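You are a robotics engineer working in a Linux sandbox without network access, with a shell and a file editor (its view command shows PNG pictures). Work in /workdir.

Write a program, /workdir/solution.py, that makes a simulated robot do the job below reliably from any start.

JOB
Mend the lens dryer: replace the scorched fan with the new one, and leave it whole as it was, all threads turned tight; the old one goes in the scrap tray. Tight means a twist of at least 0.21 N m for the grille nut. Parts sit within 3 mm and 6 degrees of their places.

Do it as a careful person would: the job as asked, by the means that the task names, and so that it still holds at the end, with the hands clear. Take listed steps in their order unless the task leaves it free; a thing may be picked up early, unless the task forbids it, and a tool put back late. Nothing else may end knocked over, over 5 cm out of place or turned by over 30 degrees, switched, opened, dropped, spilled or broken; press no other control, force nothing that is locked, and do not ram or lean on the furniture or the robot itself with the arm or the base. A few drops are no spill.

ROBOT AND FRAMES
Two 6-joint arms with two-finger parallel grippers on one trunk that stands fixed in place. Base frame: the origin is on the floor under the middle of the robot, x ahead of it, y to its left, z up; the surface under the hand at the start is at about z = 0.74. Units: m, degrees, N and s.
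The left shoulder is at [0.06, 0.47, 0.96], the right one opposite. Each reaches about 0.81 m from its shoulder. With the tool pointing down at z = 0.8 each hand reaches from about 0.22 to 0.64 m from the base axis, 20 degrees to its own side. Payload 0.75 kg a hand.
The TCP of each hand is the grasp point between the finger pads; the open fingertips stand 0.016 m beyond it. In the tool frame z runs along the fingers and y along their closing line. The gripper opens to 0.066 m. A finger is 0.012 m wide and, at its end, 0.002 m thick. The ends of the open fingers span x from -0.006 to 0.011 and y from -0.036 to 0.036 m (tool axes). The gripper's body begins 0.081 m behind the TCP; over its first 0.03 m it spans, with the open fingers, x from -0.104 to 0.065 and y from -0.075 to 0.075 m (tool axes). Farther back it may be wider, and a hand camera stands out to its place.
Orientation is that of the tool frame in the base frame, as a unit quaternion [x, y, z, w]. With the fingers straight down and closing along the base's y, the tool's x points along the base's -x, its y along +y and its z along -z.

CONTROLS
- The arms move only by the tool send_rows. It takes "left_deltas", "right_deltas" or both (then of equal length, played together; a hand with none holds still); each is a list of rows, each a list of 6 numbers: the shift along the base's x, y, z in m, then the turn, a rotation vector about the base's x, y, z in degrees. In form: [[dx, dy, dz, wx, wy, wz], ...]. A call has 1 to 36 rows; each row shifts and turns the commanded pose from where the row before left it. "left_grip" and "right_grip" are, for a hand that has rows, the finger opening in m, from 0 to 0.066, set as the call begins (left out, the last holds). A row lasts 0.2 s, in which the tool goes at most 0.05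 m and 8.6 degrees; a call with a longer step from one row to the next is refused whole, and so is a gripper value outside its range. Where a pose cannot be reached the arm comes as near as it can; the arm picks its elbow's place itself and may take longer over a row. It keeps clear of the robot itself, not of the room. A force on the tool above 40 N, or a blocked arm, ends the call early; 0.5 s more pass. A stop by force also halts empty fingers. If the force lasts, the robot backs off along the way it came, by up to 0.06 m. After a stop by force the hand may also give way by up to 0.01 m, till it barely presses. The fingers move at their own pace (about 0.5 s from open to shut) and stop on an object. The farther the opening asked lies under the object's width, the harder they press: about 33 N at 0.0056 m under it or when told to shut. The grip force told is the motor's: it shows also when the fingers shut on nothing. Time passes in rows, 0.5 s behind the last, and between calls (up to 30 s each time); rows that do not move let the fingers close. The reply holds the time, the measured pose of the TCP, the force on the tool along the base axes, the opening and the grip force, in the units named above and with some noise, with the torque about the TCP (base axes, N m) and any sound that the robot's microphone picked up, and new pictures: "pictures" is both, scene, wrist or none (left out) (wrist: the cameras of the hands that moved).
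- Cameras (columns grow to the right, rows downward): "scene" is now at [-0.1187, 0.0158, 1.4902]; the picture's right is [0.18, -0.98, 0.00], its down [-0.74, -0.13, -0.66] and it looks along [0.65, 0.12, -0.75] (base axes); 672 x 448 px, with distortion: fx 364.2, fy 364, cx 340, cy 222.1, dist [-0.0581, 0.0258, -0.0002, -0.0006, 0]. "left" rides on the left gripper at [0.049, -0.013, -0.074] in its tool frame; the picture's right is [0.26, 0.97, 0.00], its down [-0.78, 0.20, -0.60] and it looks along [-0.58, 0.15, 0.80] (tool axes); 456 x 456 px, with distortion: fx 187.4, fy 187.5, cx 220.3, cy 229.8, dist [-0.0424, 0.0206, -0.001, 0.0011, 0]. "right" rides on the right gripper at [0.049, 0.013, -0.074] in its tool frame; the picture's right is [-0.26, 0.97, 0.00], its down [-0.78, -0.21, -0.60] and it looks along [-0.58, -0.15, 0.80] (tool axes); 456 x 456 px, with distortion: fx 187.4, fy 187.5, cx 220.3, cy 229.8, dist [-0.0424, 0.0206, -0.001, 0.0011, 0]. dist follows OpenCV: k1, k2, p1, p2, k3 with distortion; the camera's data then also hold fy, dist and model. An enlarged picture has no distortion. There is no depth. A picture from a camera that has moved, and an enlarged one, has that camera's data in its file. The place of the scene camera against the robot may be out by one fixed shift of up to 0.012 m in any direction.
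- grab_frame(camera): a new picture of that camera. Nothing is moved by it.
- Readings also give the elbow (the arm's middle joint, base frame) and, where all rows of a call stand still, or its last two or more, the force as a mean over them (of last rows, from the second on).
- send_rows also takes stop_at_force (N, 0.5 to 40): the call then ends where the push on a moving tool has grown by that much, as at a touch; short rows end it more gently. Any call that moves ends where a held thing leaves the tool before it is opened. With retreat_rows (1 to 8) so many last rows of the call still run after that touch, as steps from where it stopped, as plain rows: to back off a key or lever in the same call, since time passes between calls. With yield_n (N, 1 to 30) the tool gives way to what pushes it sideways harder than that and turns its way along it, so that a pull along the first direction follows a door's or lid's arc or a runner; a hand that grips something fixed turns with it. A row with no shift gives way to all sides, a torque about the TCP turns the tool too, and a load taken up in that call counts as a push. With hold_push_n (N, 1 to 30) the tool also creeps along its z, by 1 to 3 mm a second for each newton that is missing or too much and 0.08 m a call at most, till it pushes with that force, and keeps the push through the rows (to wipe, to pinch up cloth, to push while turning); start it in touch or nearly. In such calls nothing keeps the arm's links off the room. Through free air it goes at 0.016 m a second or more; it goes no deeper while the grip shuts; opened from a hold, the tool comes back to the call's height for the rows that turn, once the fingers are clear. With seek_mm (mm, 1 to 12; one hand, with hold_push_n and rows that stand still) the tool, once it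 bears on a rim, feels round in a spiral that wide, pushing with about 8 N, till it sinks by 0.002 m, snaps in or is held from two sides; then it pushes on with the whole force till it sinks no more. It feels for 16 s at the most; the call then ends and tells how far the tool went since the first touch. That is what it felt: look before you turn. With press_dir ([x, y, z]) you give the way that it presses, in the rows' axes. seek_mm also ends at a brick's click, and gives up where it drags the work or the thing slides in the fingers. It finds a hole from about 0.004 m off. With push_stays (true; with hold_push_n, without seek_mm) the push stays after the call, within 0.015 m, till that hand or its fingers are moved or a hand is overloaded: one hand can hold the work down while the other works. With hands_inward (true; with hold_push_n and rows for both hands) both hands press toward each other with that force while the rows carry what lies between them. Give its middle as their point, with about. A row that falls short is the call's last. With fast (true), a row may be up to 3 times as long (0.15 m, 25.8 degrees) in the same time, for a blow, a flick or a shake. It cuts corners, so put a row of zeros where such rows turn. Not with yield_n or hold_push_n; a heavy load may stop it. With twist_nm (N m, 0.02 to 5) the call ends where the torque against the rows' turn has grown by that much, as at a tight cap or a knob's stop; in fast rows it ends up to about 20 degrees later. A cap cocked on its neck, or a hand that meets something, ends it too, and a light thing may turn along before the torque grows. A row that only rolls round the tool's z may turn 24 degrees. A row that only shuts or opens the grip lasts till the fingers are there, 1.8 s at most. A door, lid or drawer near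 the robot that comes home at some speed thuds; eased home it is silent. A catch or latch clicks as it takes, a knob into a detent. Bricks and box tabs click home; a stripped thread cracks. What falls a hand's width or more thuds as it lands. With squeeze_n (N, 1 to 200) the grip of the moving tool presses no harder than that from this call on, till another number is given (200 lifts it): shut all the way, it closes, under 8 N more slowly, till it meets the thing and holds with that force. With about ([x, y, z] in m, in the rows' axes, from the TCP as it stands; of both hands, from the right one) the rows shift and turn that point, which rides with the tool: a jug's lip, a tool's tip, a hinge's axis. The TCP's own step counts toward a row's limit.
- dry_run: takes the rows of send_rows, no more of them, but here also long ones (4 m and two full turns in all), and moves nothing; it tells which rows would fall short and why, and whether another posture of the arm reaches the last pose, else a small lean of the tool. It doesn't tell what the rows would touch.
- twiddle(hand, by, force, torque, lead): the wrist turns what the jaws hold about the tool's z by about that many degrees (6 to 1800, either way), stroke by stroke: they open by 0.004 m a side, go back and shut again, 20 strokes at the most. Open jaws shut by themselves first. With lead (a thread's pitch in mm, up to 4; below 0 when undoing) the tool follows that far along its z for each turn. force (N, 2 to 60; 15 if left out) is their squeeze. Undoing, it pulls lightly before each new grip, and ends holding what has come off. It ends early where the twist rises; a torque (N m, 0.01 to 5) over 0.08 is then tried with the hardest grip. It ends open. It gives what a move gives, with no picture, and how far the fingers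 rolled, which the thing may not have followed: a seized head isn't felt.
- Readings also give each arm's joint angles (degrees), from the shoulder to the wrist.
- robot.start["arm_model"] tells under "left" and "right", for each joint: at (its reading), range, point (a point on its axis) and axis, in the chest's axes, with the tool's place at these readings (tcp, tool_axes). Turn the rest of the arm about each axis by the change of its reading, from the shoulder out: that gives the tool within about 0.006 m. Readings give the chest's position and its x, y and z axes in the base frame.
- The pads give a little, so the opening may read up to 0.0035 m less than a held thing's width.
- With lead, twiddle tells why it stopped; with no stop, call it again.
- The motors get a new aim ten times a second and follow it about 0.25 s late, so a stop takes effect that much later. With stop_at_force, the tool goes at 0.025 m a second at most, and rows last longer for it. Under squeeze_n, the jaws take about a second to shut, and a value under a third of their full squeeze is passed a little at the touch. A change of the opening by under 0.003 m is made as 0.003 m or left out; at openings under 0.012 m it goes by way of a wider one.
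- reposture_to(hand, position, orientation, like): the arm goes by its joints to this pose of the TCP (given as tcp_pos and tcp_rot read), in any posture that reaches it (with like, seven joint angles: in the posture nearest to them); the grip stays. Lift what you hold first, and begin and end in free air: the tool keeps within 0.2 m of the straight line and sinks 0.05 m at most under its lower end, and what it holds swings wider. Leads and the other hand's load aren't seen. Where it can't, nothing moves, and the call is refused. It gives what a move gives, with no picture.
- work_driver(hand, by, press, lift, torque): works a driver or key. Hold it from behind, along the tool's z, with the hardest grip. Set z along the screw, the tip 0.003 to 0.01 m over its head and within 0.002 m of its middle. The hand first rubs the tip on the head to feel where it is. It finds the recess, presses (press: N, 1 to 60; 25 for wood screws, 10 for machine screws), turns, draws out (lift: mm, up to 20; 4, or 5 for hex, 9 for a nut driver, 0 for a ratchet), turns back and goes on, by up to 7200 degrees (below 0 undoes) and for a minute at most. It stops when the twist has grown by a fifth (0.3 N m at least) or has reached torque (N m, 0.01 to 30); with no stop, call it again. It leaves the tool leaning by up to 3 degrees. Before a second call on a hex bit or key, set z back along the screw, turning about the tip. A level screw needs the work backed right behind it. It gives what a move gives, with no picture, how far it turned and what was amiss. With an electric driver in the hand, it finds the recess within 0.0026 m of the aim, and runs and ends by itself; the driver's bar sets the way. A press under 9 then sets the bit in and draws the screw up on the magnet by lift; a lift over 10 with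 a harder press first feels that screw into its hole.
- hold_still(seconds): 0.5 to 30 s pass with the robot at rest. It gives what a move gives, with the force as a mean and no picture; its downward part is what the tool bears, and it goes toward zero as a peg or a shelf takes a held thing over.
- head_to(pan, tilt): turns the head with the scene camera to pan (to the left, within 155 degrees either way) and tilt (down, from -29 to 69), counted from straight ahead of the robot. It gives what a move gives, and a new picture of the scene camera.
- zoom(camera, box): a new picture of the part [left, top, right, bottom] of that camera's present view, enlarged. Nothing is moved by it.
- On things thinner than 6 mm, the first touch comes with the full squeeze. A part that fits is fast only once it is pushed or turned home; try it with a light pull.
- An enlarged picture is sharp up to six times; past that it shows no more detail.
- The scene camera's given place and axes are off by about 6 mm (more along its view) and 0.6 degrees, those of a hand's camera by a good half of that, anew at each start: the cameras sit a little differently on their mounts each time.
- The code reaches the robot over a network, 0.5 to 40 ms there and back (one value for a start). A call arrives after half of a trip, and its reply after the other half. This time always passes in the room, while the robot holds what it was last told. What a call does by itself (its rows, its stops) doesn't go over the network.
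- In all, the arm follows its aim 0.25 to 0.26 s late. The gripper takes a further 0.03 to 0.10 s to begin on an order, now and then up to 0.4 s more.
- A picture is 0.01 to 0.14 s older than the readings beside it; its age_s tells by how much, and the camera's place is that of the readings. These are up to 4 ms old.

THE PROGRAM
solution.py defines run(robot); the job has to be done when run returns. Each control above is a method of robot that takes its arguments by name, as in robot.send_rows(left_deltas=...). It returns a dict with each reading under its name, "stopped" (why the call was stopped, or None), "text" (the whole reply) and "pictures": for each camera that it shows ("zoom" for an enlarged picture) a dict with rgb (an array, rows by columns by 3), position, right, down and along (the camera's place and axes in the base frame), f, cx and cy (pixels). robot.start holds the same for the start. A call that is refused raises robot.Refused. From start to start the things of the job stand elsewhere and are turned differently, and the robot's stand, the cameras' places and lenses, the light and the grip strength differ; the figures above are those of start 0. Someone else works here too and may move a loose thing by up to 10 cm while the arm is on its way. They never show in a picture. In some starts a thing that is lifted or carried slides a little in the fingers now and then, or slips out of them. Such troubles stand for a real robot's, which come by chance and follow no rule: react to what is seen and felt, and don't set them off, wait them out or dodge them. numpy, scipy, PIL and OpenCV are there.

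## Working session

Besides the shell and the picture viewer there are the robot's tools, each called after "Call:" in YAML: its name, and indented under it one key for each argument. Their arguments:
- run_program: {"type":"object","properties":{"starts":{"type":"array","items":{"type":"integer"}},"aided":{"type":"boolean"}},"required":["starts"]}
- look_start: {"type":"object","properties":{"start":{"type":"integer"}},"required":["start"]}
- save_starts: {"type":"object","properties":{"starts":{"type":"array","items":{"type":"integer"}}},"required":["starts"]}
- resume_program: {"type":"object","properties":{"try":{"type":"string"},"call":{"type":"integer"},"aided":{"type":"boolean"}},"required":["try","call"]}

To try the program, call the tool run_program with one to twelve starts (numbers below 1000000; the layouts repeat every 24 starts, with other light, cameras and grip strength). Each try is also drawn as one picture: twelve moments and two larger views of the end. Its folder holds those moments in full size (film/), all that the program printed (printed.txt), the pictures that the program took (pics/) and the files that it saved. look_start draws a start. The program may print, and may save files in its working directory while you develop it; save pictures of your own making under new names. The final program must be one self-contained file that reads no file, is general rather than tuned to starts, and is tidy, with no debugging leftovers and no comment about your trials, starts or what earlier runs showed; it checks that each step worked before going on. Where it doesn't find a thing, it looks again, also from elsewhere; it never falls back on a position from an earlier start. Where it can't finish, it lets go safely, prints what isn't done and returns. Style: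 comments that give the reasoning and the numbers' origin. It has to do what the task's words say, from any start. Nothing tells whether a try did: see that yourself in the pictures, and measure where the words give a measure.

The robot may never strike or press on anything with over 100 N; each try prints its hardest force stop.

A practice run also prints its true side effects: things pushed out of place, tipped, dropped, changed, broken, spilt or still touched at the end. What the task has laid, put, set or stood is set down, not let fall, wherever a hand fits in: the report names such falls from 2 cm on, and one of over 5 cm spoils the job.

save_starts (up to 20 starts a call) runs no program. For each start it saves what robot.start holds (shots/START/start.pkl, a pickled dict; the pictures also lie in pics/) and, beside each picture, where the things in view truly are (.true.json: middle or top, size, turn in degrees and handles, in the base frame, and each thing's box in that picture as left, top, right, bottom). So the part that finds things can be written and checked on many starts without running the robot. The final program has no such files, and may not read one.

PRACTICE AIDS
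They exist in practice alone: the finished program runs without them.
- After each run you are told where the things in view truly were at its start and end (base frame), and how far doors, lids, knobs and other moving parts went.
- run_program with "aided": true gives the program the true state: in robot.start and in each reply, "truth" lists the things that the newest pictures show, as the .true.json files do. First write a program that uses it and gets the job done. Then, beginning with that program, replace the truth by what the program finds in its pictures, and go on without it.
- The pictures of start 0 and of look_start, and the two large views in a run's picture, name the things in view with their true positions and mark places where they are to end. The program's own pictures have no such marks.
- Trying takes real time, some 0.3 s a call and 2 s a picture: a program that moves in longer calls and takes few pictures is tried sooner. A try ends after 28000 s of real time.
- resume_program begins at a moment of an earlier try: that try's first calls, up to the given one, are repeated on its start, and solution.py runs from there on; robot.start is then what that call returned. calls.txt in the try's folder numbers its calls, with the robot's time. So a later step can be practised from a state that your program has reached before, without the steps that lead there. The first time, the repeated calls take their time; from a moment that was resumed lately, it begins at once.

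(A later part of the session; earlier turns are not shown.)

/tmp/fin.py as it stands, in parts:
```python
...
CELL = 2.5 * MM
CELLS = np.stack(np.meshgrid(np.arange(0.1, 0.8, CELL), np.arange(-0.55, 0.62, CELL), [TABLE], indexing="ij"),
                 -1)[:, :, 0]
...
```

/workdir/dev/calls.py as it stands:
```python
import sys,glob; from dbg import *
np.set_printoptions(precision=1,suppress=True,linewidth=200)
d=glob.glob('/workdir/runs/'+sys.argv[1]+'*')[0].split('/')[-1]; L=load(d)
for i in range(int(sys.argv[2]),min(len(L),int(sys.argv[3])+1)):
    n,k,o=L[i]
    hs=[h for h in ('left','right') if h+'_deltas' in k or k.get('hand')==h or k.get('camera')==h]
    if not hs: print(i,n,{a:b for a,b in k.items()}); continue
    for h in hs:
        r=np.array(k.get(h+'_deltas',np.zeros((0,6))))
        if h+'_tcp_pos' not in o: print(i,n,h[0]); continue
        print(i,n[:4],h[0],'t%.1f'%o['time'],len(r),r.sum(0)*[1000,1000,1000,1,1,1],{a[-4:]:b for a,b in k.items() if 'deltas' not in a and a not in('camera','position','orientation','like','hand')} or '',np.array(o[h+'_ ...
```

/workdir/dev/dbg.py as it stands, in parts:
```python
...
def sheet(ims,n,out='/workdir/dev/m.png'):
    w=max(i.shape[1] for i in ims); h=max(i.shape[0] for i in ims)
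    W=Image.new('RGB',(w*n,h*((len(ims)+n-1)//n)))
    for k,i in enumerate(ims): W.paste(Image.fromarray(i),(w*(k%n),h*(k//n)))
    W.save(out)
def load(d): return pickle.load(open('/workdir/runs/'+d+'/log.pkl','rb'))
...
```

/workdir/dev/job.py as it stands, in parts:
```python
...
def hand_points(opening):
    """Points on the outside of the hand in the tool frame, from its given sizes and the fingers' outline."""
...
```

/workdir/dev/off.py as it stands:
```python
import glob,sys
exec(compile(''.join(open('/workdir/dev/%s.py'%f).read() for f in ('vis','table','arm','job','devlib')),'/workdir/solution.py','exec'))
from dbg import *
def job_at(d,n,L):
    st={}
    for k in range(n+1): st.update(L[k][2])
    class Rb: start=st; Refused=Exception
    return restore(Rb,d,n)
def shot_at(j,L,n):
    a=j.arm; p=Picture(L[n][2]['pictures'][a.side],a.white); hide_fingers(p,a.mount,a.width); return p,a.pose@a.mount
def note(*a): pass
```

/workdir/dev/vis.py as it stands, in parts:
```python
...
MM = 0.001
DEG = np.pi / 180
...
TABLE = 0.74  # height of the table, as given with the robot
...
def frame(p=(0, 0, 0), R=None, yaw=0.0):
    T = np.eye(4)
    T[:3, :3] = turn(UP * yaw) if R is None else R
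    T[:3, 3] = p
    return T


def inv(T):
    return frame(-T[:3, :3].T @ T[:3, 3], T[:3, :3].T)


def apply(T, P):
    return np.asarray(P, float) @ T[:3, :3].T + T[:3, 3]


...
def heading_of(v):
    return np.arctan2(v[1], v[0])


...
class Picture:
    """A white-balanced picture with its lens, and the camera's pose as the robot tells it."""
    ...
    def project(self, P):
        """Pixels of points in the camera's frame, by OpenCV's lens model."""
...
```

View /workdir/dev/m.png

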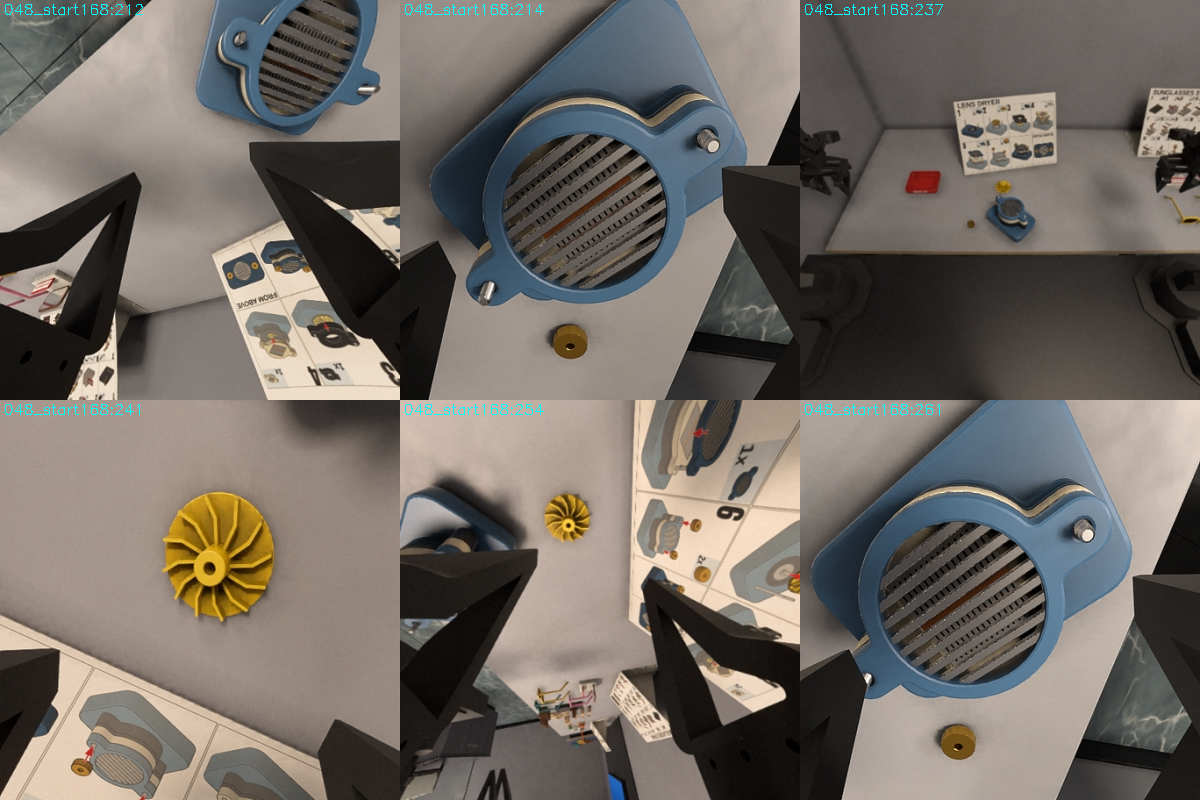

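```bash
cd /workdir/dev && python3 - <<'E'
from dbg import *
L=load('048_start168')
print([(n,l[1]) for n,l in enumerate(L) if n>200 and l[0]=='head_to' and l[1]['pan']])
a=[cv2.resize(L[n][2]['pictures']['scene']['rgb'][90:330,130:600],None,fx=2.6,fy=2.6,interpolation=cv2.INTER_CUBIC) for n in (203,210)]
a=[np.uint8(255*(x/255.)**0.7) for x in a]
sheet(a,1)
E
for d in ../runs/0[34]*; do [ -f $d/out.txt ] && awk -v d=$(basename $d) '/confirm/{c=$0; if(p)print d,p,"-"; p=c} /located/{if(p){q=p" "$3" "$4; p=""}} q&&/gripped|TROUBLE/{print d,q,$2; q=""}' $d/out.txt; done | sed -E 's/ +/ /g; s/_start/:/; s/confirm //' | grep -E "^0(38|39|4)" | paste - - | cut -c1-150
```

```text
[]
038:100 55 0.95/145 0.97/151 second grille gripped	038:101 45 0.73/163 0.68/157 fan shroud TROUBLE
038:101 58 0.86/171 0.77/148 fan shroud gripped	038:101 52 0.74/170 0.64/134 fan shroud TROUBLE
038:101 51 0.76/176 0.65/135 fan shroud TROUBLE	038:102 40 0.83/128 0.82/172 fan shroud TROUBLE
038:102 42 0.57/128 0.71/164 fan shroud TROUBLE	038:102 47 0.66/150 0.70/148 fan shroud TROUBLE
038:102 41 0.62/140 0.66/151 fan shroud TROUBLE	038:102 44 0.63/142 0.70/159 fan shroud TROUBLE
038:102 44 0.61/138 0.66/148 fan shroud TROUBLE	038:104 71 0.97/147 0.98/155 second grille gripped
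038:105 87 0.88/192 0.90/204 heater plate gripped	038:105 94 0.93/190 0.88/228 heater plate gripped
038:105 91 0.88/192 0.90/204 heater plate gripped	038:105 78 0.91/198 0.86/205 heater plate gripped
038:105 82 0.92/170 0.88/228 heater plate gripped	038:107 72 1.00/202 0.86/208 heater plate gripped
038:107 36 0.99/203 0.80/172 heater plate gripped	038:108 60 0.91/163 0.97/151 first grille gripped
038:109 47 0.75/172 0.72/138 fan shroud TROUBLE	038:109 48 0.76/174 0.63/120 fan shroud gripped
038:110 38 0.97/142 0.97/144 first grille gripped	038:110 70 0.97/135 0.90/141 first grille gripped
038:110 58 0.83/131 0.96/133 first grille TROUBLE	038:97 66 0.73/167 0.67/128 fan shroud TROUBLE
038:97 42 0.75/174 0.82/173 fan shroud TROUBLE	038:97 60 0.74/172 0.82/172 fan shroud gripped
039:101 51 0.84/217 0.86/194 heater plate gripped	039:102 101 0.93/168 0.89/135 second grille gripped
039:110 65 0.97/198 0.88/190 heater plate gripped	039:110 64 0.94/200 0.88/184 heater plate gripped
039:110 69 0.95/167 0.80/173 heater plate gripped	039:113 65 0.94/249 0.91/279 fan shroud gripped
039:113 35 0.93/123 0.93/123 new fan gripped	039:114 42 1.00/180 0.76/195 heater plate gripped
039:117 11 0.70/218 0.71/219 fan shroud gripped	040:122 66 0.95/144 0.98/151 second grille gripped
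040:122 71 0.96/149 0.97/139 second grille gripped	040:122 105 0.94/167 0.98/153 second grille gripped
040:122 51 1.00/164 0.81/123 first grille gripped	040:123 98 0.91/164 0.89/136 second grille gripped
040:123 20 1.00/67 0.00/0 -	040:123 24 0.58/96 0.25/31 -
040:123 98 0.89/160 0.95/145 second grille gripped	040:123 58 0.95/150 0.95/132 second grille gripped
040:123 99 0.89/161 0.88/133 second grille gripped	040:128 39 1.00/132 0.92/121 new fan gripped
045:110 114 0.93/214 0.94/203 top grille gripped	045:110 4 0.54/55 0.00/0 -
045:110 2 0.71/61 0.05/9 -	045:110 1 0.54/48 0.27/50 -
045:110 2 0.61/84 0.00/0 -	045:110 3 0.64/86 0.00/0 -
045:110 4 0.53/83 0.06/10 -	045:110 1 0.53/56 0.12/22 -
045:110 3 0.55/88 0.00/0 -	045:110 2 0.46/86 0.46/68 heater plate TROUBLE
045:131 59 0.93/167 0.95/145 first grille gripped	045:131 67 0.99/158 0.93/124 first grille gripped
045:131 94 0.87/139 0.96/151 first grille gripped	045:131 103 0.94/143 0.97/148 second grille gripped
045:131 67 0.85/134 0.93/140 second grille gripped	045:131 107 0.95/164 1.00/156 second grille gripped
045:132 43 0.93/213 0.96/214 top grille gripped	045:134 2 0.49/55 0.05/8 -
045:134 11 0.63/84 0.23/35 -	045:134 103 0.97/163 0.98/154 second grille gripped
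045:136 98 1.00/180 0.88/133 second grille gripped	045:136 88 0.92/143 0.94/149 second grille gripped
045:136 102 0.99/160 0.98/152 second grille gripped	045:138 78 0.88/159 0.78/119 first grille gripped
045:138 85 0.92/129 0.89/136 first grille gripped	045:138 98 0.97/167 0.97/152 first grille gripped
045:138 64 1.00/112 0.93/123 new fan gripped	047:155 57 0.99/160 0.99/154 second grille gripped
047:158 93 0.85/129 0.96/149 second grille gripped	048:160 3 0.47/65 0.09/11 -
048:160 120 0.87/201 0.95/226 top grille TROUBLE	048:160 1 0.50/126 0.18/43 -
048:160 20 0.83/229 0.69/251 fan shroud gripped	048:160 71 0.81/145 0.06/9 -
048:160 73 0.73/116 0.40/52 -	048:160 30 0.64/100 0.54/76 second grille TROUBLE
048:160 24 0.50/77 0.58/91 second grille TROUBLE	048:160 30 0.65/91 0.39/47 -
048:160 85 0.81/145 0.05/8 -	048:160 84 0.70/110 0.36/46 -
048:160 27 0.68/107 0.24/32 -	048:160 28 0.66/92 0.37/46 -
048:160 77 0.82/124 0.37/60 -	048:160 75 0.71/112 0.35/44 -
048:160 34 0.75/115 0.26/38 -	048:161 66 1.00/132 0.87/112 scorched fan gripped
048:161 8 0.64/80 0.23/35 -	048:161 16 0.64/63 0.07/8 -
048:161 79 0.94/131 0.93/140 first grille gripped	048:161 98 0.92/156 0.97/151 first grille gripped
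048:162 57 0.85/141 0.98/154 top grille gripped	048:162 20 0.89/206 0.86/163 heater plate gripped
048:162 63 0.89/111 0.91/117 scorched fan gripped	048:162 43 0.99/108 0.92/122 new fan gripped
048:163 44 0.95/139 0.96/155 top grille gripped	048:163 12 0.89/191 0.85/165 heater plate gripped
048:163 12 0.77/244 0.65/205 fan shroud gripped	048:163 16 0.82/233 0.66/208 fan shroud gripped
048:163 51 0.85/208 0.97/212 top grille gripped	048:164 1 0.56/75 0.08/8 -
048:165 10 0.60/175 0.45/128 fan shroud TROUBLE	048:166 86 0.98/118 0.95/190 top grille gripped
048:166 19 0.51/172 0.63/209 fan shroud gripped	048:166 63 0.94/120 0.89/117 scorched fan gripped
048:166 70 0.95/196 0.89/208 heater plate gripped	048:167 16 0.76/201 0.66/200 fan shroud gripped
048:168 9 0.73/89 0.61/72 first grille TROUBLE	048:168 13 0.76/105 0.43/60 -
048:168 69 0.81/115 0.52/55 first grille TROUBLE	048:168 46 0.63/99 0.43/66 -
048:168 28 0.66/75 0.60/71 first grille TROUBLE	048:168 9 0.60/79 0.06/9 -
048:168 10 0.64/72 0.60/72 first grille TROUBLE	048:168 12 0.57/73 0.05/6 -
048:168 19 0.60/97 0.17/27 -	048:168 62 0.62/91 0.55/83 first grille TROUBLE
048:168 60 0.68/107 0.51/81 first grille TROUBLE	048:168 57 0.78/116 0.44/59 -
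048:168 54 0.70/103 0.50/71 first grille TROUBLE	048:169 13 0.94/161 0.96/155 top grille gripped
048:169 20 0.91/203 0.94/183 heater plate gripped	048:170 51 0.88/165 0.92/135 top grille gripped
048:170 1 0.78/218 0.77/268 fan shroud gripped	048:170 9 0.95/395 0.71/271 fan shroud TROUBLE
048:170 5 0.85/354 0.69/256 fan shroud TROUBLE	048:170 5 0.87/359 0.72/270 fan shroud TROUBLE
048:170 8 0.90/363 0.74/284 fan shroud gripped	048:170 83 0.95/211 0.90/194 heater plate gripped
048:171 3 0.54/104 0.29/114 -	048:171 27 0.59/206 0.42/147 -
048:171 1 0.46/125 0.10/35 -	048:171 4 0.55/184 0.42/140 -
048:171 4 0.57/110 0.28/109 -	048:171 27 0.55/223 0.41/150 -
048:171 1 0.73/53 0.11/11 -	048:171 6 0.52/169 0.56/193 fan shroud gripped
048:171 57 0.85/97 0.90/113 scorched fan gripped	048:171 26 0.61/201 0.46/159 fan shroud TROUBLE
048:171 27 0.54/178 0.62/206 fan shroud gripped	048:171 8 0.53/163 0.54/159 fan shroud gripped
```

View /workdir/dev/m.png

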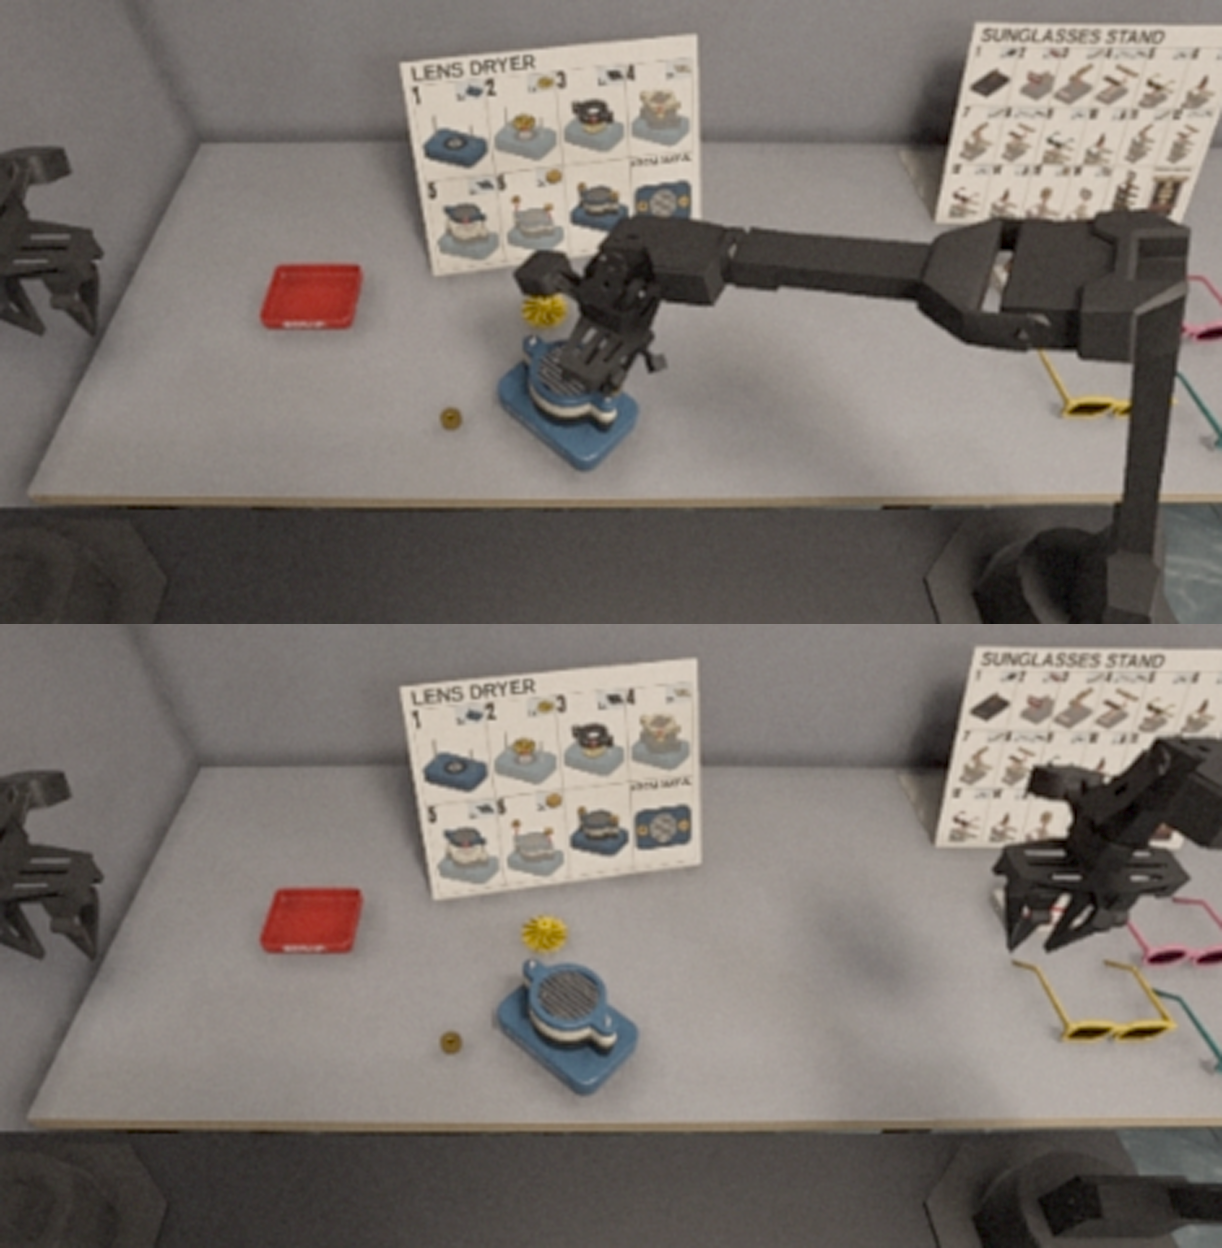

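```bash
cd /workdir/dev && for d in ../runs/048*; do awk -v d=$(basename $d) '/STEP put_down/{p=$4" "$5} /DROP/{if(r)print d,r,"seat"; r=p" "$4"/"$6" z"$10} r&&/located/{print d,r,$5,$6,$7,$8,$9,$10,$11,$12,$13; r=""} r&&/nowhere/{print d,r,"nowhere"; r=""} r&&/gripped/{print d,r,"seat"; r=""}' $d/out.txt; done | sed -E 's/048_start//; s/\.[0-9]+//g' | sort -k5,5 | paste - - | column -t -s$'\t' | cut -c1-170; sed -n '/#429 TROUBLE/,/#450 TROUBLE/p' ../runs/048_start163/out.txt | grep -v ^find | cut -c1-170; grep -B6 -A12 '#817 TROUBLE' ../runs/048_start170/out.txt | cut -c1-150;  grep "see dryer" ../runs/048_start170/out.txt | awk 'NR%5==1{printf "%s %s %s; ",$1,$5,$6}'
```

```text
#429 TROUBLE
Trouble: fake 430 in bring>thread>enter>move>follow>follow>play.
#434 STEP put_down fan shroud t810
  #436 !! send_rows: stopped in row 6 (left hand): the force on the tool passed its limit at 40 N (the readings are from after the stop); the commanded pose is now the me
#436 TROUBLE
Trouble: the left arm was stopped: stopped in row 6 (left hand): the force on the tool passed its limit at 40 N (the readings are from after the stop); the commanded pose
#441 STEP put_down fan shroud t822
   #444 held fan shroud 0.72/176 pad at [ 0.4  0.2 -0.1] [-0.5  4.7  0.7] org [-51.4  -0.4  31.5] ax [-5.1 -0.1]
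   #447 sink l [610.9 576.1 773.5] tilt [ 5.3 -0.2] az -0.5 F [ 0.3 -8.9  5.7] Tz 0.08 w 23.0
   #448 sink l [610.6 576.0 771.2] tilt [ 5.2 -0.3] az -0.4 F [-1.6 -9.0  7.1] Tz 0.14 w 23.0
   #449 sink l [611.1 575.9 770.5] tilt [ 5.3 -0.3] az -0.4 F [-4.6 -9.4  9.8] Tz 0.11 w 23.0
      laid at 3.7
#450 TROUBLE
   #811 aligned [-0.4  0.5 16.4] tilt [0.4 0.1] F [-3.4  6.6 -0.4] w26.0
   #812 sink [-0.6 -1.2 15.5] tilt [0.5 0.6] F [ 1.3 -1.1  2.1] w26.0
   #813 sink [-0.6 -1.3 15.5] tilt [0.3 0.7] F [ 3.5 -4.4  5.3] w26.0
   #814 sink [-0.6 -1.1 15.6] tilt [0.2 0.7] F [ 4.8 -6.6  7.4] w26.0
   #815 sink [ 1.4  0.6 12.5] tilt [-0.1  0.4] F [-0.8  2.3  1.0] w26.0
   #816 sink [ 1.2  0.5 10.4] tilt [-0.1  0.3] F [ 4.6 -5.0  4.9] w26.0
#817 TROUBLE
Trouble: fake 818 in attempt>work>bring>thread>enter>slide>play.
  #821 !! send_rows: stopped in row 6 (left hand): the force on the tool passed its limit at 40 N (the readings are from after the stop); the commande
#821 TROUBLE
Trouble: the left arm was stopped: stopped in row 6 (left hand): the force on the tool passed its limit at 40 N (the readings are from after the stop)
find dryer (521, 0.93, array([15.5, 64.1]))
#826 STEP put_down second grille nut t1513
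   #829 held second grille nut 0.90/95 pad at [-1.1  0.4  6.8] [-1.2 21.2  0.8] org [ 1.8  0.7 28.7] ax [-19.9  -1.9]
   #832 sink l [277.5 228.0 773.4] tilt [18.7 -6.6] az -14.4 F [0.7 0.6 3.2] Tz -0.07 w 26.0
   #833 sink l [277.4 227.9 770.9] tilt [18.7 -6.6] az -14.5 F [ 1.6 -0.2  1.8] Tz -0.02 w 26.0
   #834 sink l [277.6 228.1 768.1] tilt [18.7 -6.6] az -14.4 F [0.0 0.4 3.7] Tz -0.01 w 26.0
   #835 sink l [278.5 226.8 767.8] tilt [19.1 -6.9] az -14.2 F [-2.1  3.7 12.7] Tz 0.01 w 26.0
      laid at 0.2
#5 [338.8 14.9; #23 [335.4 27.1; #63 [331.6 17.6; #98 [332.2 16.6; #137 [331.0 20.2; #176 [330.8 22.0; #233 [331.0 21.7; #276 [330.7 21.9; #331 [330.4 21.8; #380 [330.6 21.6; #500 [330.1 21.5; #538 [330.8 22.0; #615 [330.7 21.9; #667 [330.4 21.8; #701 [329.5 21.5; #728 [325.2 14.9; #806 [325.2 13.4; #853 [341.9 73.9; #880 [342.0 73.7; #910 [341.4 75.3; #945 [340.6 76.2; #980 [339.9 77.5; bash: column: command not found
```

```bash
cd /workdir/dev && for d in ../runs/048*; do sed 's/\[ */[/g' $d/out.txt | awk -v d=$(basename $d) '/STEP put_down/{p=$5} /DROP/{if(r)print d,r,"seat"; r=p" "$4"/"$6" z"$10} r&&/located/{print d,r,$5,$6,$7,$9,$10,$11; r=""} r&&/nowhere/{print d,r,"nowhere"; r=""} r&&/gripped/{print d,r,"seat"; r=""} /STEP bring/{p="fan"}' ; done | sed -E 's/048_start//; s/\.[0-9]+//g' | sort -k4,4 | paste - - | cut -c1-170; grep -B12 '#429 TROUBLE' ../runs/048_start163/out.txt | cut -c1-150; grep '#450 !!' ../runs/048_start163/out.txt; python3 calls.py 048_start163 429 437 | cut -c1-200; grep -B22 '#494 TROUBLE' ../runs/048_start166/out.txt | grep -v sink| cut -c1-150
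```

```text
166 fan 1/5 z848] [370 32 802] [28 -24 92]	162 fan 1/5 z853] [432 18 804] [21 -34 91]
161 fan 2/5 z873] [375 73 808] [6 54 83]	166 grille 1/4 z882] [353 55 854] [25 49 82]
170 plate 1/4 z883] seat	160 plate 1/4 z884] seat
167 plate 1/4 z884] seat	162 grille 1/4 z888] [420 39 844] [0 -1 100]
161 shroud 1/3 z895] seat	162 shroud 1/3 z896] seat
160 fan 3/5 z901] seat	164 grille 2/4 z904] nowhere
166 plate 2/5 z905] seat	167 grille 2/4 z906] seat
160 grille 2/4 z907] [419 200 755] [14 -1 98]	163 grille 2/5 z907] [354 69 858] [0 0 100]
171 grille 2/4 z907] seat	163 shroud 2/3 z922] [354 68 864] [-0 -1 100]
167 shroud 2/3 z925] [371 -11 866] [1 2 100]	169 shroud 2/3 z925] seat
165 grille 2/3 z926] seat	171 fan 4/5 z926] [414 -59 808] [45 -37 80]
170 grille 3/4 z927] [327 17 859] [0 -0 100]	165 fan 4/5 z928] seat
162 plate 4/4 z937] [420 40 817] [1 -0 100]	165 shroud 3/3 z937] [381 9 795] [-4 -8 99]
166 shroud 3/3 z937] [412 180 753] [-5 -6 99]	170 shroud 3/3 z938] [328 20 865] [0 -0 100]
160 shroud 3/3 z939] [375 50 865] [0 -0 100]	163 plate 4/5 z939] [354 69 858] [0 -0 100]
169 plate 4/4 z939] [377 -9 816] [-0 3 100]	171 shroud 3/3 z939] nowhere
169 grille 4/5 z940] [378 -9 858] [0 0 100]	
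   #409 sink r [356.2  67.0 813.4] tilt [1.3 5.9] az 81.3 F [-3.1 -3.6  3.7] Tz -0.02 w 16.2
   #410 sink r [356.3  67.3 813.2] tilt [1.3 6.0] az 81.3 F [-0.4  0.2  8.1] Tz -0.04 w 16.2
   #414 see dryer 1.00/187 [356.2  67.5  -0.8] y-68.7 tilt [0.1 0.2] 
      lift 0.85 cant -0.0 (0.87) [0.1 0.0] new fan
#414 STEP bring fan shroud t0
   #417 see fan shroud 0.82/250 [327.5 573.0   1.7] y-0.9 tilt [-1.2  0.1] 
   #419 see fan shroud 0.83/289 [325.3 574.2   3.8] y-1.0 tilt [-0.7  0.2] 
   #424 gripped l [272.0 576.2 770.0] tilt [ 1.1 -0.1] az -0.7 F [0.1 0.9 1.2] Tz -0.11 w 23.0
   #426 held fan shroud 0.90/218 pad at [-0.2  1.3 -0.3] [ 0.0  0.1 -0.3] org [-53.0   0.2  27.1] ax [-0.6  0.1]
   #426 see dryer 0.84/112 [356.8  66.6  -0.5] y-68.1 tilt [-0.1  0.1] 
   #428 held fan shroud 0.92/222 pad at [-0.3 -0.2  0.3] [ 0.4 -0.1 -0.0] org [-53.3  -0.1  27.2] ax [-0.4  0.5]
   #428 see dryer 0.83/114 [356.8  67.2  -0.4] y-67.9 tilt [-0.0  0.0] 
#429 TROUBLE
429 send l t803.3 4 [ -1.9   4.7 -11.3   1.    0.   -0. ]  [346.3 119.  875.9] F [0.8, -0.4, 1.9] T [-0.03, 0.07, -0.04] w23.0 q6 -16.7 
430 send l t804.0 1 [0. 0. 0. 0. 0. 0.]  [346.1 119.  875.4] F [0.5, 0.1, 1.8] T [0.01, 0.08, -0.04] w23.0 q6 -16.7 
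431 send l t805.6 5 [ 3.  -2.3 75.1 -1.7 -1.4  0.1]  [344.7 119.8 933.8] F [0.1, -0.5, -4.4] T [-0.01, -0.06, 0.08] w23.0 q6 -16.5 
432 repo l t806.4 0 [0. 0. 0. 0. 0. 0.]  [345.2 118.9 936.5] F [0.0, 0.1, -4.8] T [-0.01, -0.06, 0.06] w23.0 q6 -16.5 
433 send l t809.1 11 [-47.3 356.3  44.2   0.6   1.4  69. ]  [299.4 466.6 996.1] F [4.3, -1.0, -0.2] T [-0.05, -0.04, -0.08] w23.0 q6 1.7 
434 head_to {'pan': 0, 'tilt': 52}
435 head_to {'pan': 0, 'tilt': 52}
436 send l t816.1 6 [ -32.1  114.8 -108.5   -0.7    1.2   -1.1]  [269.9 574.4 897.1] F [-0.5, 1.2, -2.8] T [0.0, -0.04, -0.02] w23.0 q6 -24.7 stopped in row 6 (left hand): the force on the tool passed
437 send l t816.9 1 [0. 0. 0. 0. 0. 0.]  [270.  574.4 897.1] F [0.0, 1.5, -3.0] T [0.07, -0.01, -0.04] w23.0 q6 -24.7 
   #465 see fan shroud 0.59/203 [413.1 180.5   0.2] y-21.8 tilt [-0.3  0.1] 
   #470 gripped l [362.9 201.7 765.8] tilt [0.7 0.2] az -22.2 F [-0.6  0.2  0.2] Tz 0.01 w 23.1
   #472 held fan shroud 0.59/142 pad at [ 0.3  0.9 -0.9] [0.3 0.3 0.3] org [-53.8  -0.3  25.5] ax [-0.6  0.7]
   #472 see dryer 0.99/134 [352.7  51.6  -0.7] y-26.4 tilt [-0.2  0.0] 
   #474 held fan shroud 0.57/135 pad at [ 0.0 -0.0 -0.0] [-0.1  0.1 -0.0] org [-53.8  -0.3  25.5] ax [-0.6  0.6]
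   #474 see dryer 0.97/132 [352.5  51.2  -0.7] y-26.3 tilt [-0.1  0.1] 
   #476 held fan shroud 0.54/128 pad at [ 0.1  0.0 -0.1] [-0.1  0.0  0.0] org [-53.7  -0.3  25.4] ax [-0.6  0.5]
   #476 see dryer 0.97/126 [352.6  51.3  -0.7] y-26.3 tilt [-0.1  0.1] 
   #481 aligned [ 0.2  0.2 73.8  0.2  0.1 73.5] tilt [ 0.1 -0.1] F [ 0.5  0.5 -4.1] w23.1
   #487 held fan shroud 0.62/146 pad at [-0.0 -0.0  0.2] [ 0.0 -0.2  0.5] org [-53.8  -0.8  25.3] ax [-0.4  0.6]
   #487 entered [-1.8  0.6 61.5 -1.8 -0.5 61.3] tilt [0.1 0.1] F [ 0.4 -1.7  1.5] w23.1
   #488 down [-1.5  0.7 53.0 -1.5 -0.4 52.8] tilt [0.1 0.1] F [ 0.5 -0.2  3.0] w23.1
   #489 wiggled [-2.0  0.4 49.0 -2.1 -1.6 48.7] tilt [0.1 0.2] F [ 0.9 -2.2  0.1] w23.1
   #490 down [-2.0  0.6 39.2 -2.0 -1.1 38.9] tilt [0.1 0.1] F [-0.3  0.2  2.1] w23.1
   #491 down [-2.0  0.8 29.4 -2.0 -0.6 29.3] tilt [0.0 0.1] F [-0.1 -1.1  2.4] w23.1
   #492 down [-1.7  0.9 16.7 -1.7 -0.5 16.5] tilt [0.1 0.0] F [ 0.7 -0.7  1.8] w23.1
   #493 down [-1.0 -0.1 12.8 -1.0 -1.4 13.4] tilt [-0.3  0.2] F [-1.9  3.1 13.9] w23.1
   #494 held fan shroud 0.40/76 pad at [-0.4  0.1 -0.5] [ 0.1  0.6 -0.9] org [-54.1   0.2  25.4] ax [-0.9  0.7]
#494 TROUBLE
```

```bash
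cd /workdir/dev && python3 - <<'E'
from off import *
d='048_start163'; L=load(d); j=job_at(d,435,L)
for x in .25,.35,.5,.65: 
    ys=CELLS[0,:,1]; r=j.room[int((x-.1)/CELL)]; print(x, ys[r>0].max(), r[-1])
data=L[435][2]['pictures']['scene']; p=Picture(data); im=data['rgb'].copy()
for y in .6,.65,.7,.75:
    uv=p.project(apply(inv(p.told),[[x,y,TABLE] for x in np.linspace(.25,.8,12)]))
    for u in uv: cv2.circle(im,tuple(np.int32(u)),1,(0,255,0),-1)
print(np.round(L[436][1]['left_deltas'],3).tolist()); print(L[436][2]['text'][:900]); print([l for l in L[450][2]['text'].split('\n') if 'reach' in l or 'stop' in l], L[450][1])
sheet([np.uint8(255*(x/255)**0.7) for x in (im[:,:456],L[417][2]['pictures']['left']['rgb'],L[444][2]['pictures']['left']['rgb'])],3)
E
```

```text
0.25 0.6174999999999751 0.02499999850988388
0.35 0.6174999999999751 0.017499999999999533
0.5 0.6174999999999751 0.04749999940395355
0.65 0.6174999999999751 0.01249999999999939
[[-0.002, 0.011, -0.013, 0.055, 0.773, -0.306], [-0.002, 0.022, -0.019, -0.089, 0.116, -0.175], [-0.006, 0.027, -0.024, -0.172, 0.132, -0.208], [-0.009, 0.026, -0.024, -0.195, 0.112, -0.208], [-0.009, 0.02, -0.019, -0.171, 0.07, -0.164], [-0.005, 0.01, -0.01, -0.09, 0.028, -0.081]]
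time: 816.1
left_tcp_pos: [0.2699, 0.5744, 0.8971]
left_tcp_rot: [0.017, 1.0, 0.013, -0.022]
left_contact_force: [-0.5, 1.2, -2.8]
left_torque: [0.0, -0.04, -0.02]
left_width: 0.023
left_gripper_force: 33.4
left_joint angles: [-24.3, -12.7, 0.0, 136.9, -3.0, 57.5, -24.7]
left_elbow: [0.053, 0.4673, 1.266]
right_tcp_pos: [0.302, -0.4774, 0.9966]
right_tcp_rot: [-0.03, 0.999, -0.006, 0.015]
right_contact_force: [1.4, 1.2, 0.6]
right_torque: [-0.02, 0.1, 0.04]
right_width: 0.0362
right_gripper_force: 0.2
right_joint angles: [-1.3, -22.0, 0.0, 124.3, -0.6, 75.9, -4.6]
right_elbow: [0.0029, -0.4689, 1.26]
left joints allow a turn about the tool's z of: [150.0, -200.0]
chest position: [-0.0001, 0.0001, 0.96]
chest axes: [[1.0, 0.0, 0.0], [0.0, 1.0, 0.0], [0.0, 0.0, 1.0]]
head pan, tilt: [0.1, 52.1]
stops so far: 1, the hardest at 40 N
stopped in row 6 (left hand): the force on the tool passed 
["left hand out of reach, approached as far as the arm can: row 1 (row 1: the arm can't take that pose from this posture; short by 0.0 m and 3.0 degrees)", 'stops so far: 1, the hardest at 40 N'] {'left_deltas': [[0.0, 0.0, 0.0, 0.0, 0.0, 0.0]], 'left_grip': 0.045}
```

View /workdir/dev/m.png

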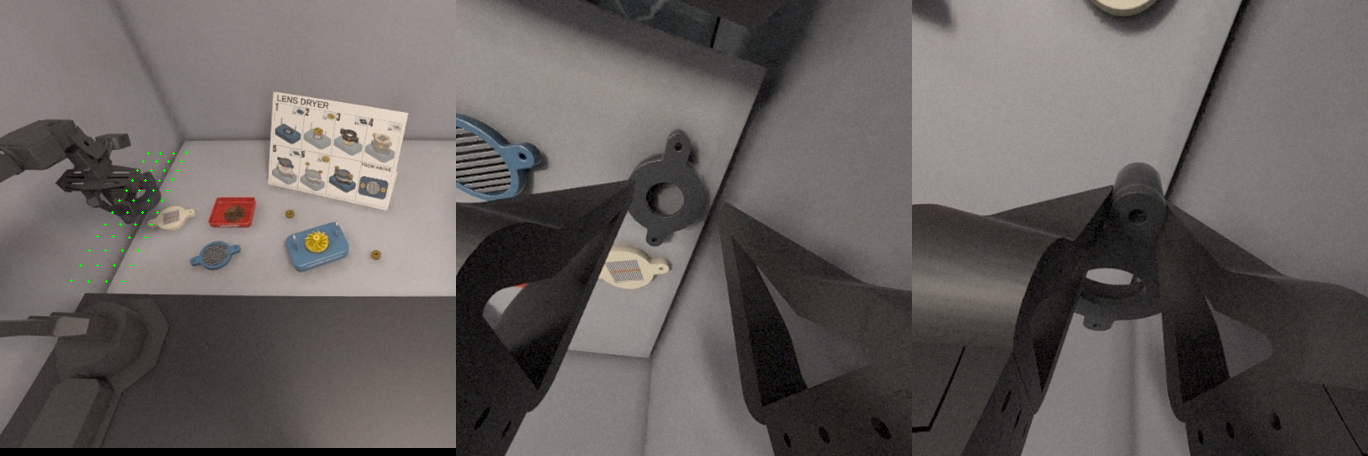

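```bash
cd /workdir/dev && cat > e37.py <<'E'
from off import *
from multiprocessing import Pool
def back(p,cam,uv,z):
    K=np.array([[p.f[0],0,p.centre[0]],[0,p.f[1],p.centre[1]],[0,0,1]])
    r=cam[:3,:3]@np.r_[cv2.undistortPoints(np.float32([[uv]]),K,p.dist).ravel(),1]
    return (cam[:3,3]+r*(z-cam[2,3])/r[2])/MM
d='048_start163'; L=load(d); j=job_at(d,417,L); p,cam=shot_at(j,L,417)
print('edge',back(p,cam,(309,70),TABLE),back(p,cam,(194,355),TABLE),'floor',back(p,cam,(289,45),0),back(p,cam,(318,2),0))
del L
def f(d):
    L=load(d); best=(0,)
    for n,l in enumerate(L):
        r=l[2]
        if 'left_tcp_pos' in r:
            T=frame(r['left_tcp_pos'],Rotation.from_quat(r['left_tcp_rot']).as_matrix())
            best=max(best,(round(apply(T,hand_points(r['left_width']))[:,1].max()*1000),n,round(heading_of(-T[:3,0])/DEG)))
    return d[:3]+':'+d[9:],best
with Pool(2) as P: print(*P.map(f,[x.split('/')[-1] for x in sorted(glob.glob('/workdir/runs/04[0578]*'))]))
E
python3 e37.py
```

```text
edge [190.2 635.6 740.0] [889.6 642.6 740.0] floor [ 36.3 769.6   0.0] [-75.3 815.7   0.0]
('040:113', (562, 3, 0)) ('040:115', (579, 91, -2)) ('040:117', (568, 91, 4)) ('040:120', (566, 9, 5)) ('040:121', (590, 317, -70)) ('040:122', (569, 95, -2)) ('040:123', (562, 3, 0)) ('040:124', (566, 3, 0)) ('040:125', (564, 3, 0)) ('040:126', (564, 3, 0)) ('040:127', (577, 9, -1)) ('040:128', (566, 7, 4)) ('045:110', (638, 521, 61)) ('045:125', (564, 3, 0)) ('045:129', (577, 92, -2)) ('045:130', (562, 3, 0)) ('045:131', (567, 9, 1)) ('045:132', (575, 89, 0)) ('045:133', (643, 349, -79)) ('045:134', (570, 9, -4)) ('045:135', (563, 92, -4)) ('045:136', (572, 9, -2)) ('045:137', (563, 3, 0)) ('045:138', (573, 385, -88)) ('047:139', (560, 3, 0)) ('047:140', (652, 330, -90)) ('047:150', (565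, 9, 2)) ('047:151', (567, 9, -2)) ('047:152', (563, 3, 0)) ('047:153', (563, 89, -2)) ('047:154', (564, 83, 3)) ('047:155', (563, 3, 0)) ('047:156', (563, 3, 0)) ('047:157', (629, 268, -83)) ('047:158', (567, 9, -4)) ('047:159', (675, 268, -83)) ('048:160', (627, 387, -33)) ('048:161', (563, 685, -1)) ('048:162', (640, 333, -84)) ('048:163', (674, 504, -70)) ('048:164', (688, 254, -47)) ('048:165', (585, 441, -61)) ('048:166', (653, 576, -29)) ('048:167', (596, 348, -67)) ('048:168', (565, 262, 5)) ('048:169', (563, 307, 5)) ('048:170', (561, 3, 0)) ('048:171', (608, 338, 71))
```

```bash
cd /workdir/dev && wc -l vis.py table.py arm.py job.py && cat final.sh build.sh && cat ed.py
```

```text
  516 vis.py
   67 table.py
  338 arm.py
  980 job.py
 1901 total
#!/bin/bash
# the finished file: no notes, no devlib
cd /workdir/dev; cat vis.py table.py arm.py job.py | grep -vE '^\s*(note[a-z_]*|show)\(' > ${1:-../solution.py}; python3 -m py_compile ${1:-../solution.py}; awk 'length>120{print FILENAME": "FNR": "length}' ${1:-../solution.py}
#!/bin/bash
cd /workdir/dev; cat vis.py table.py arm.py job.py devlib.py "$@" > ../solution.py; python3 -m py_compile ../solution.py
def edit(path,*pairs):
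    s=open(path).read()
    for a,b in zip(pairs[::2],pairs[1::2]):
        assert s.count(a)==1,(s.count(a),a)
        s=s.replace(a,b)
    open(path,'w').write(s)
def swap(path,first,upto,text):
    s=open(path).read(); a=s.index(first); b=s.index(upto,a+1) if upto else len(s)
    open(path,'w').write(s[:a]+text+s[b:])
```

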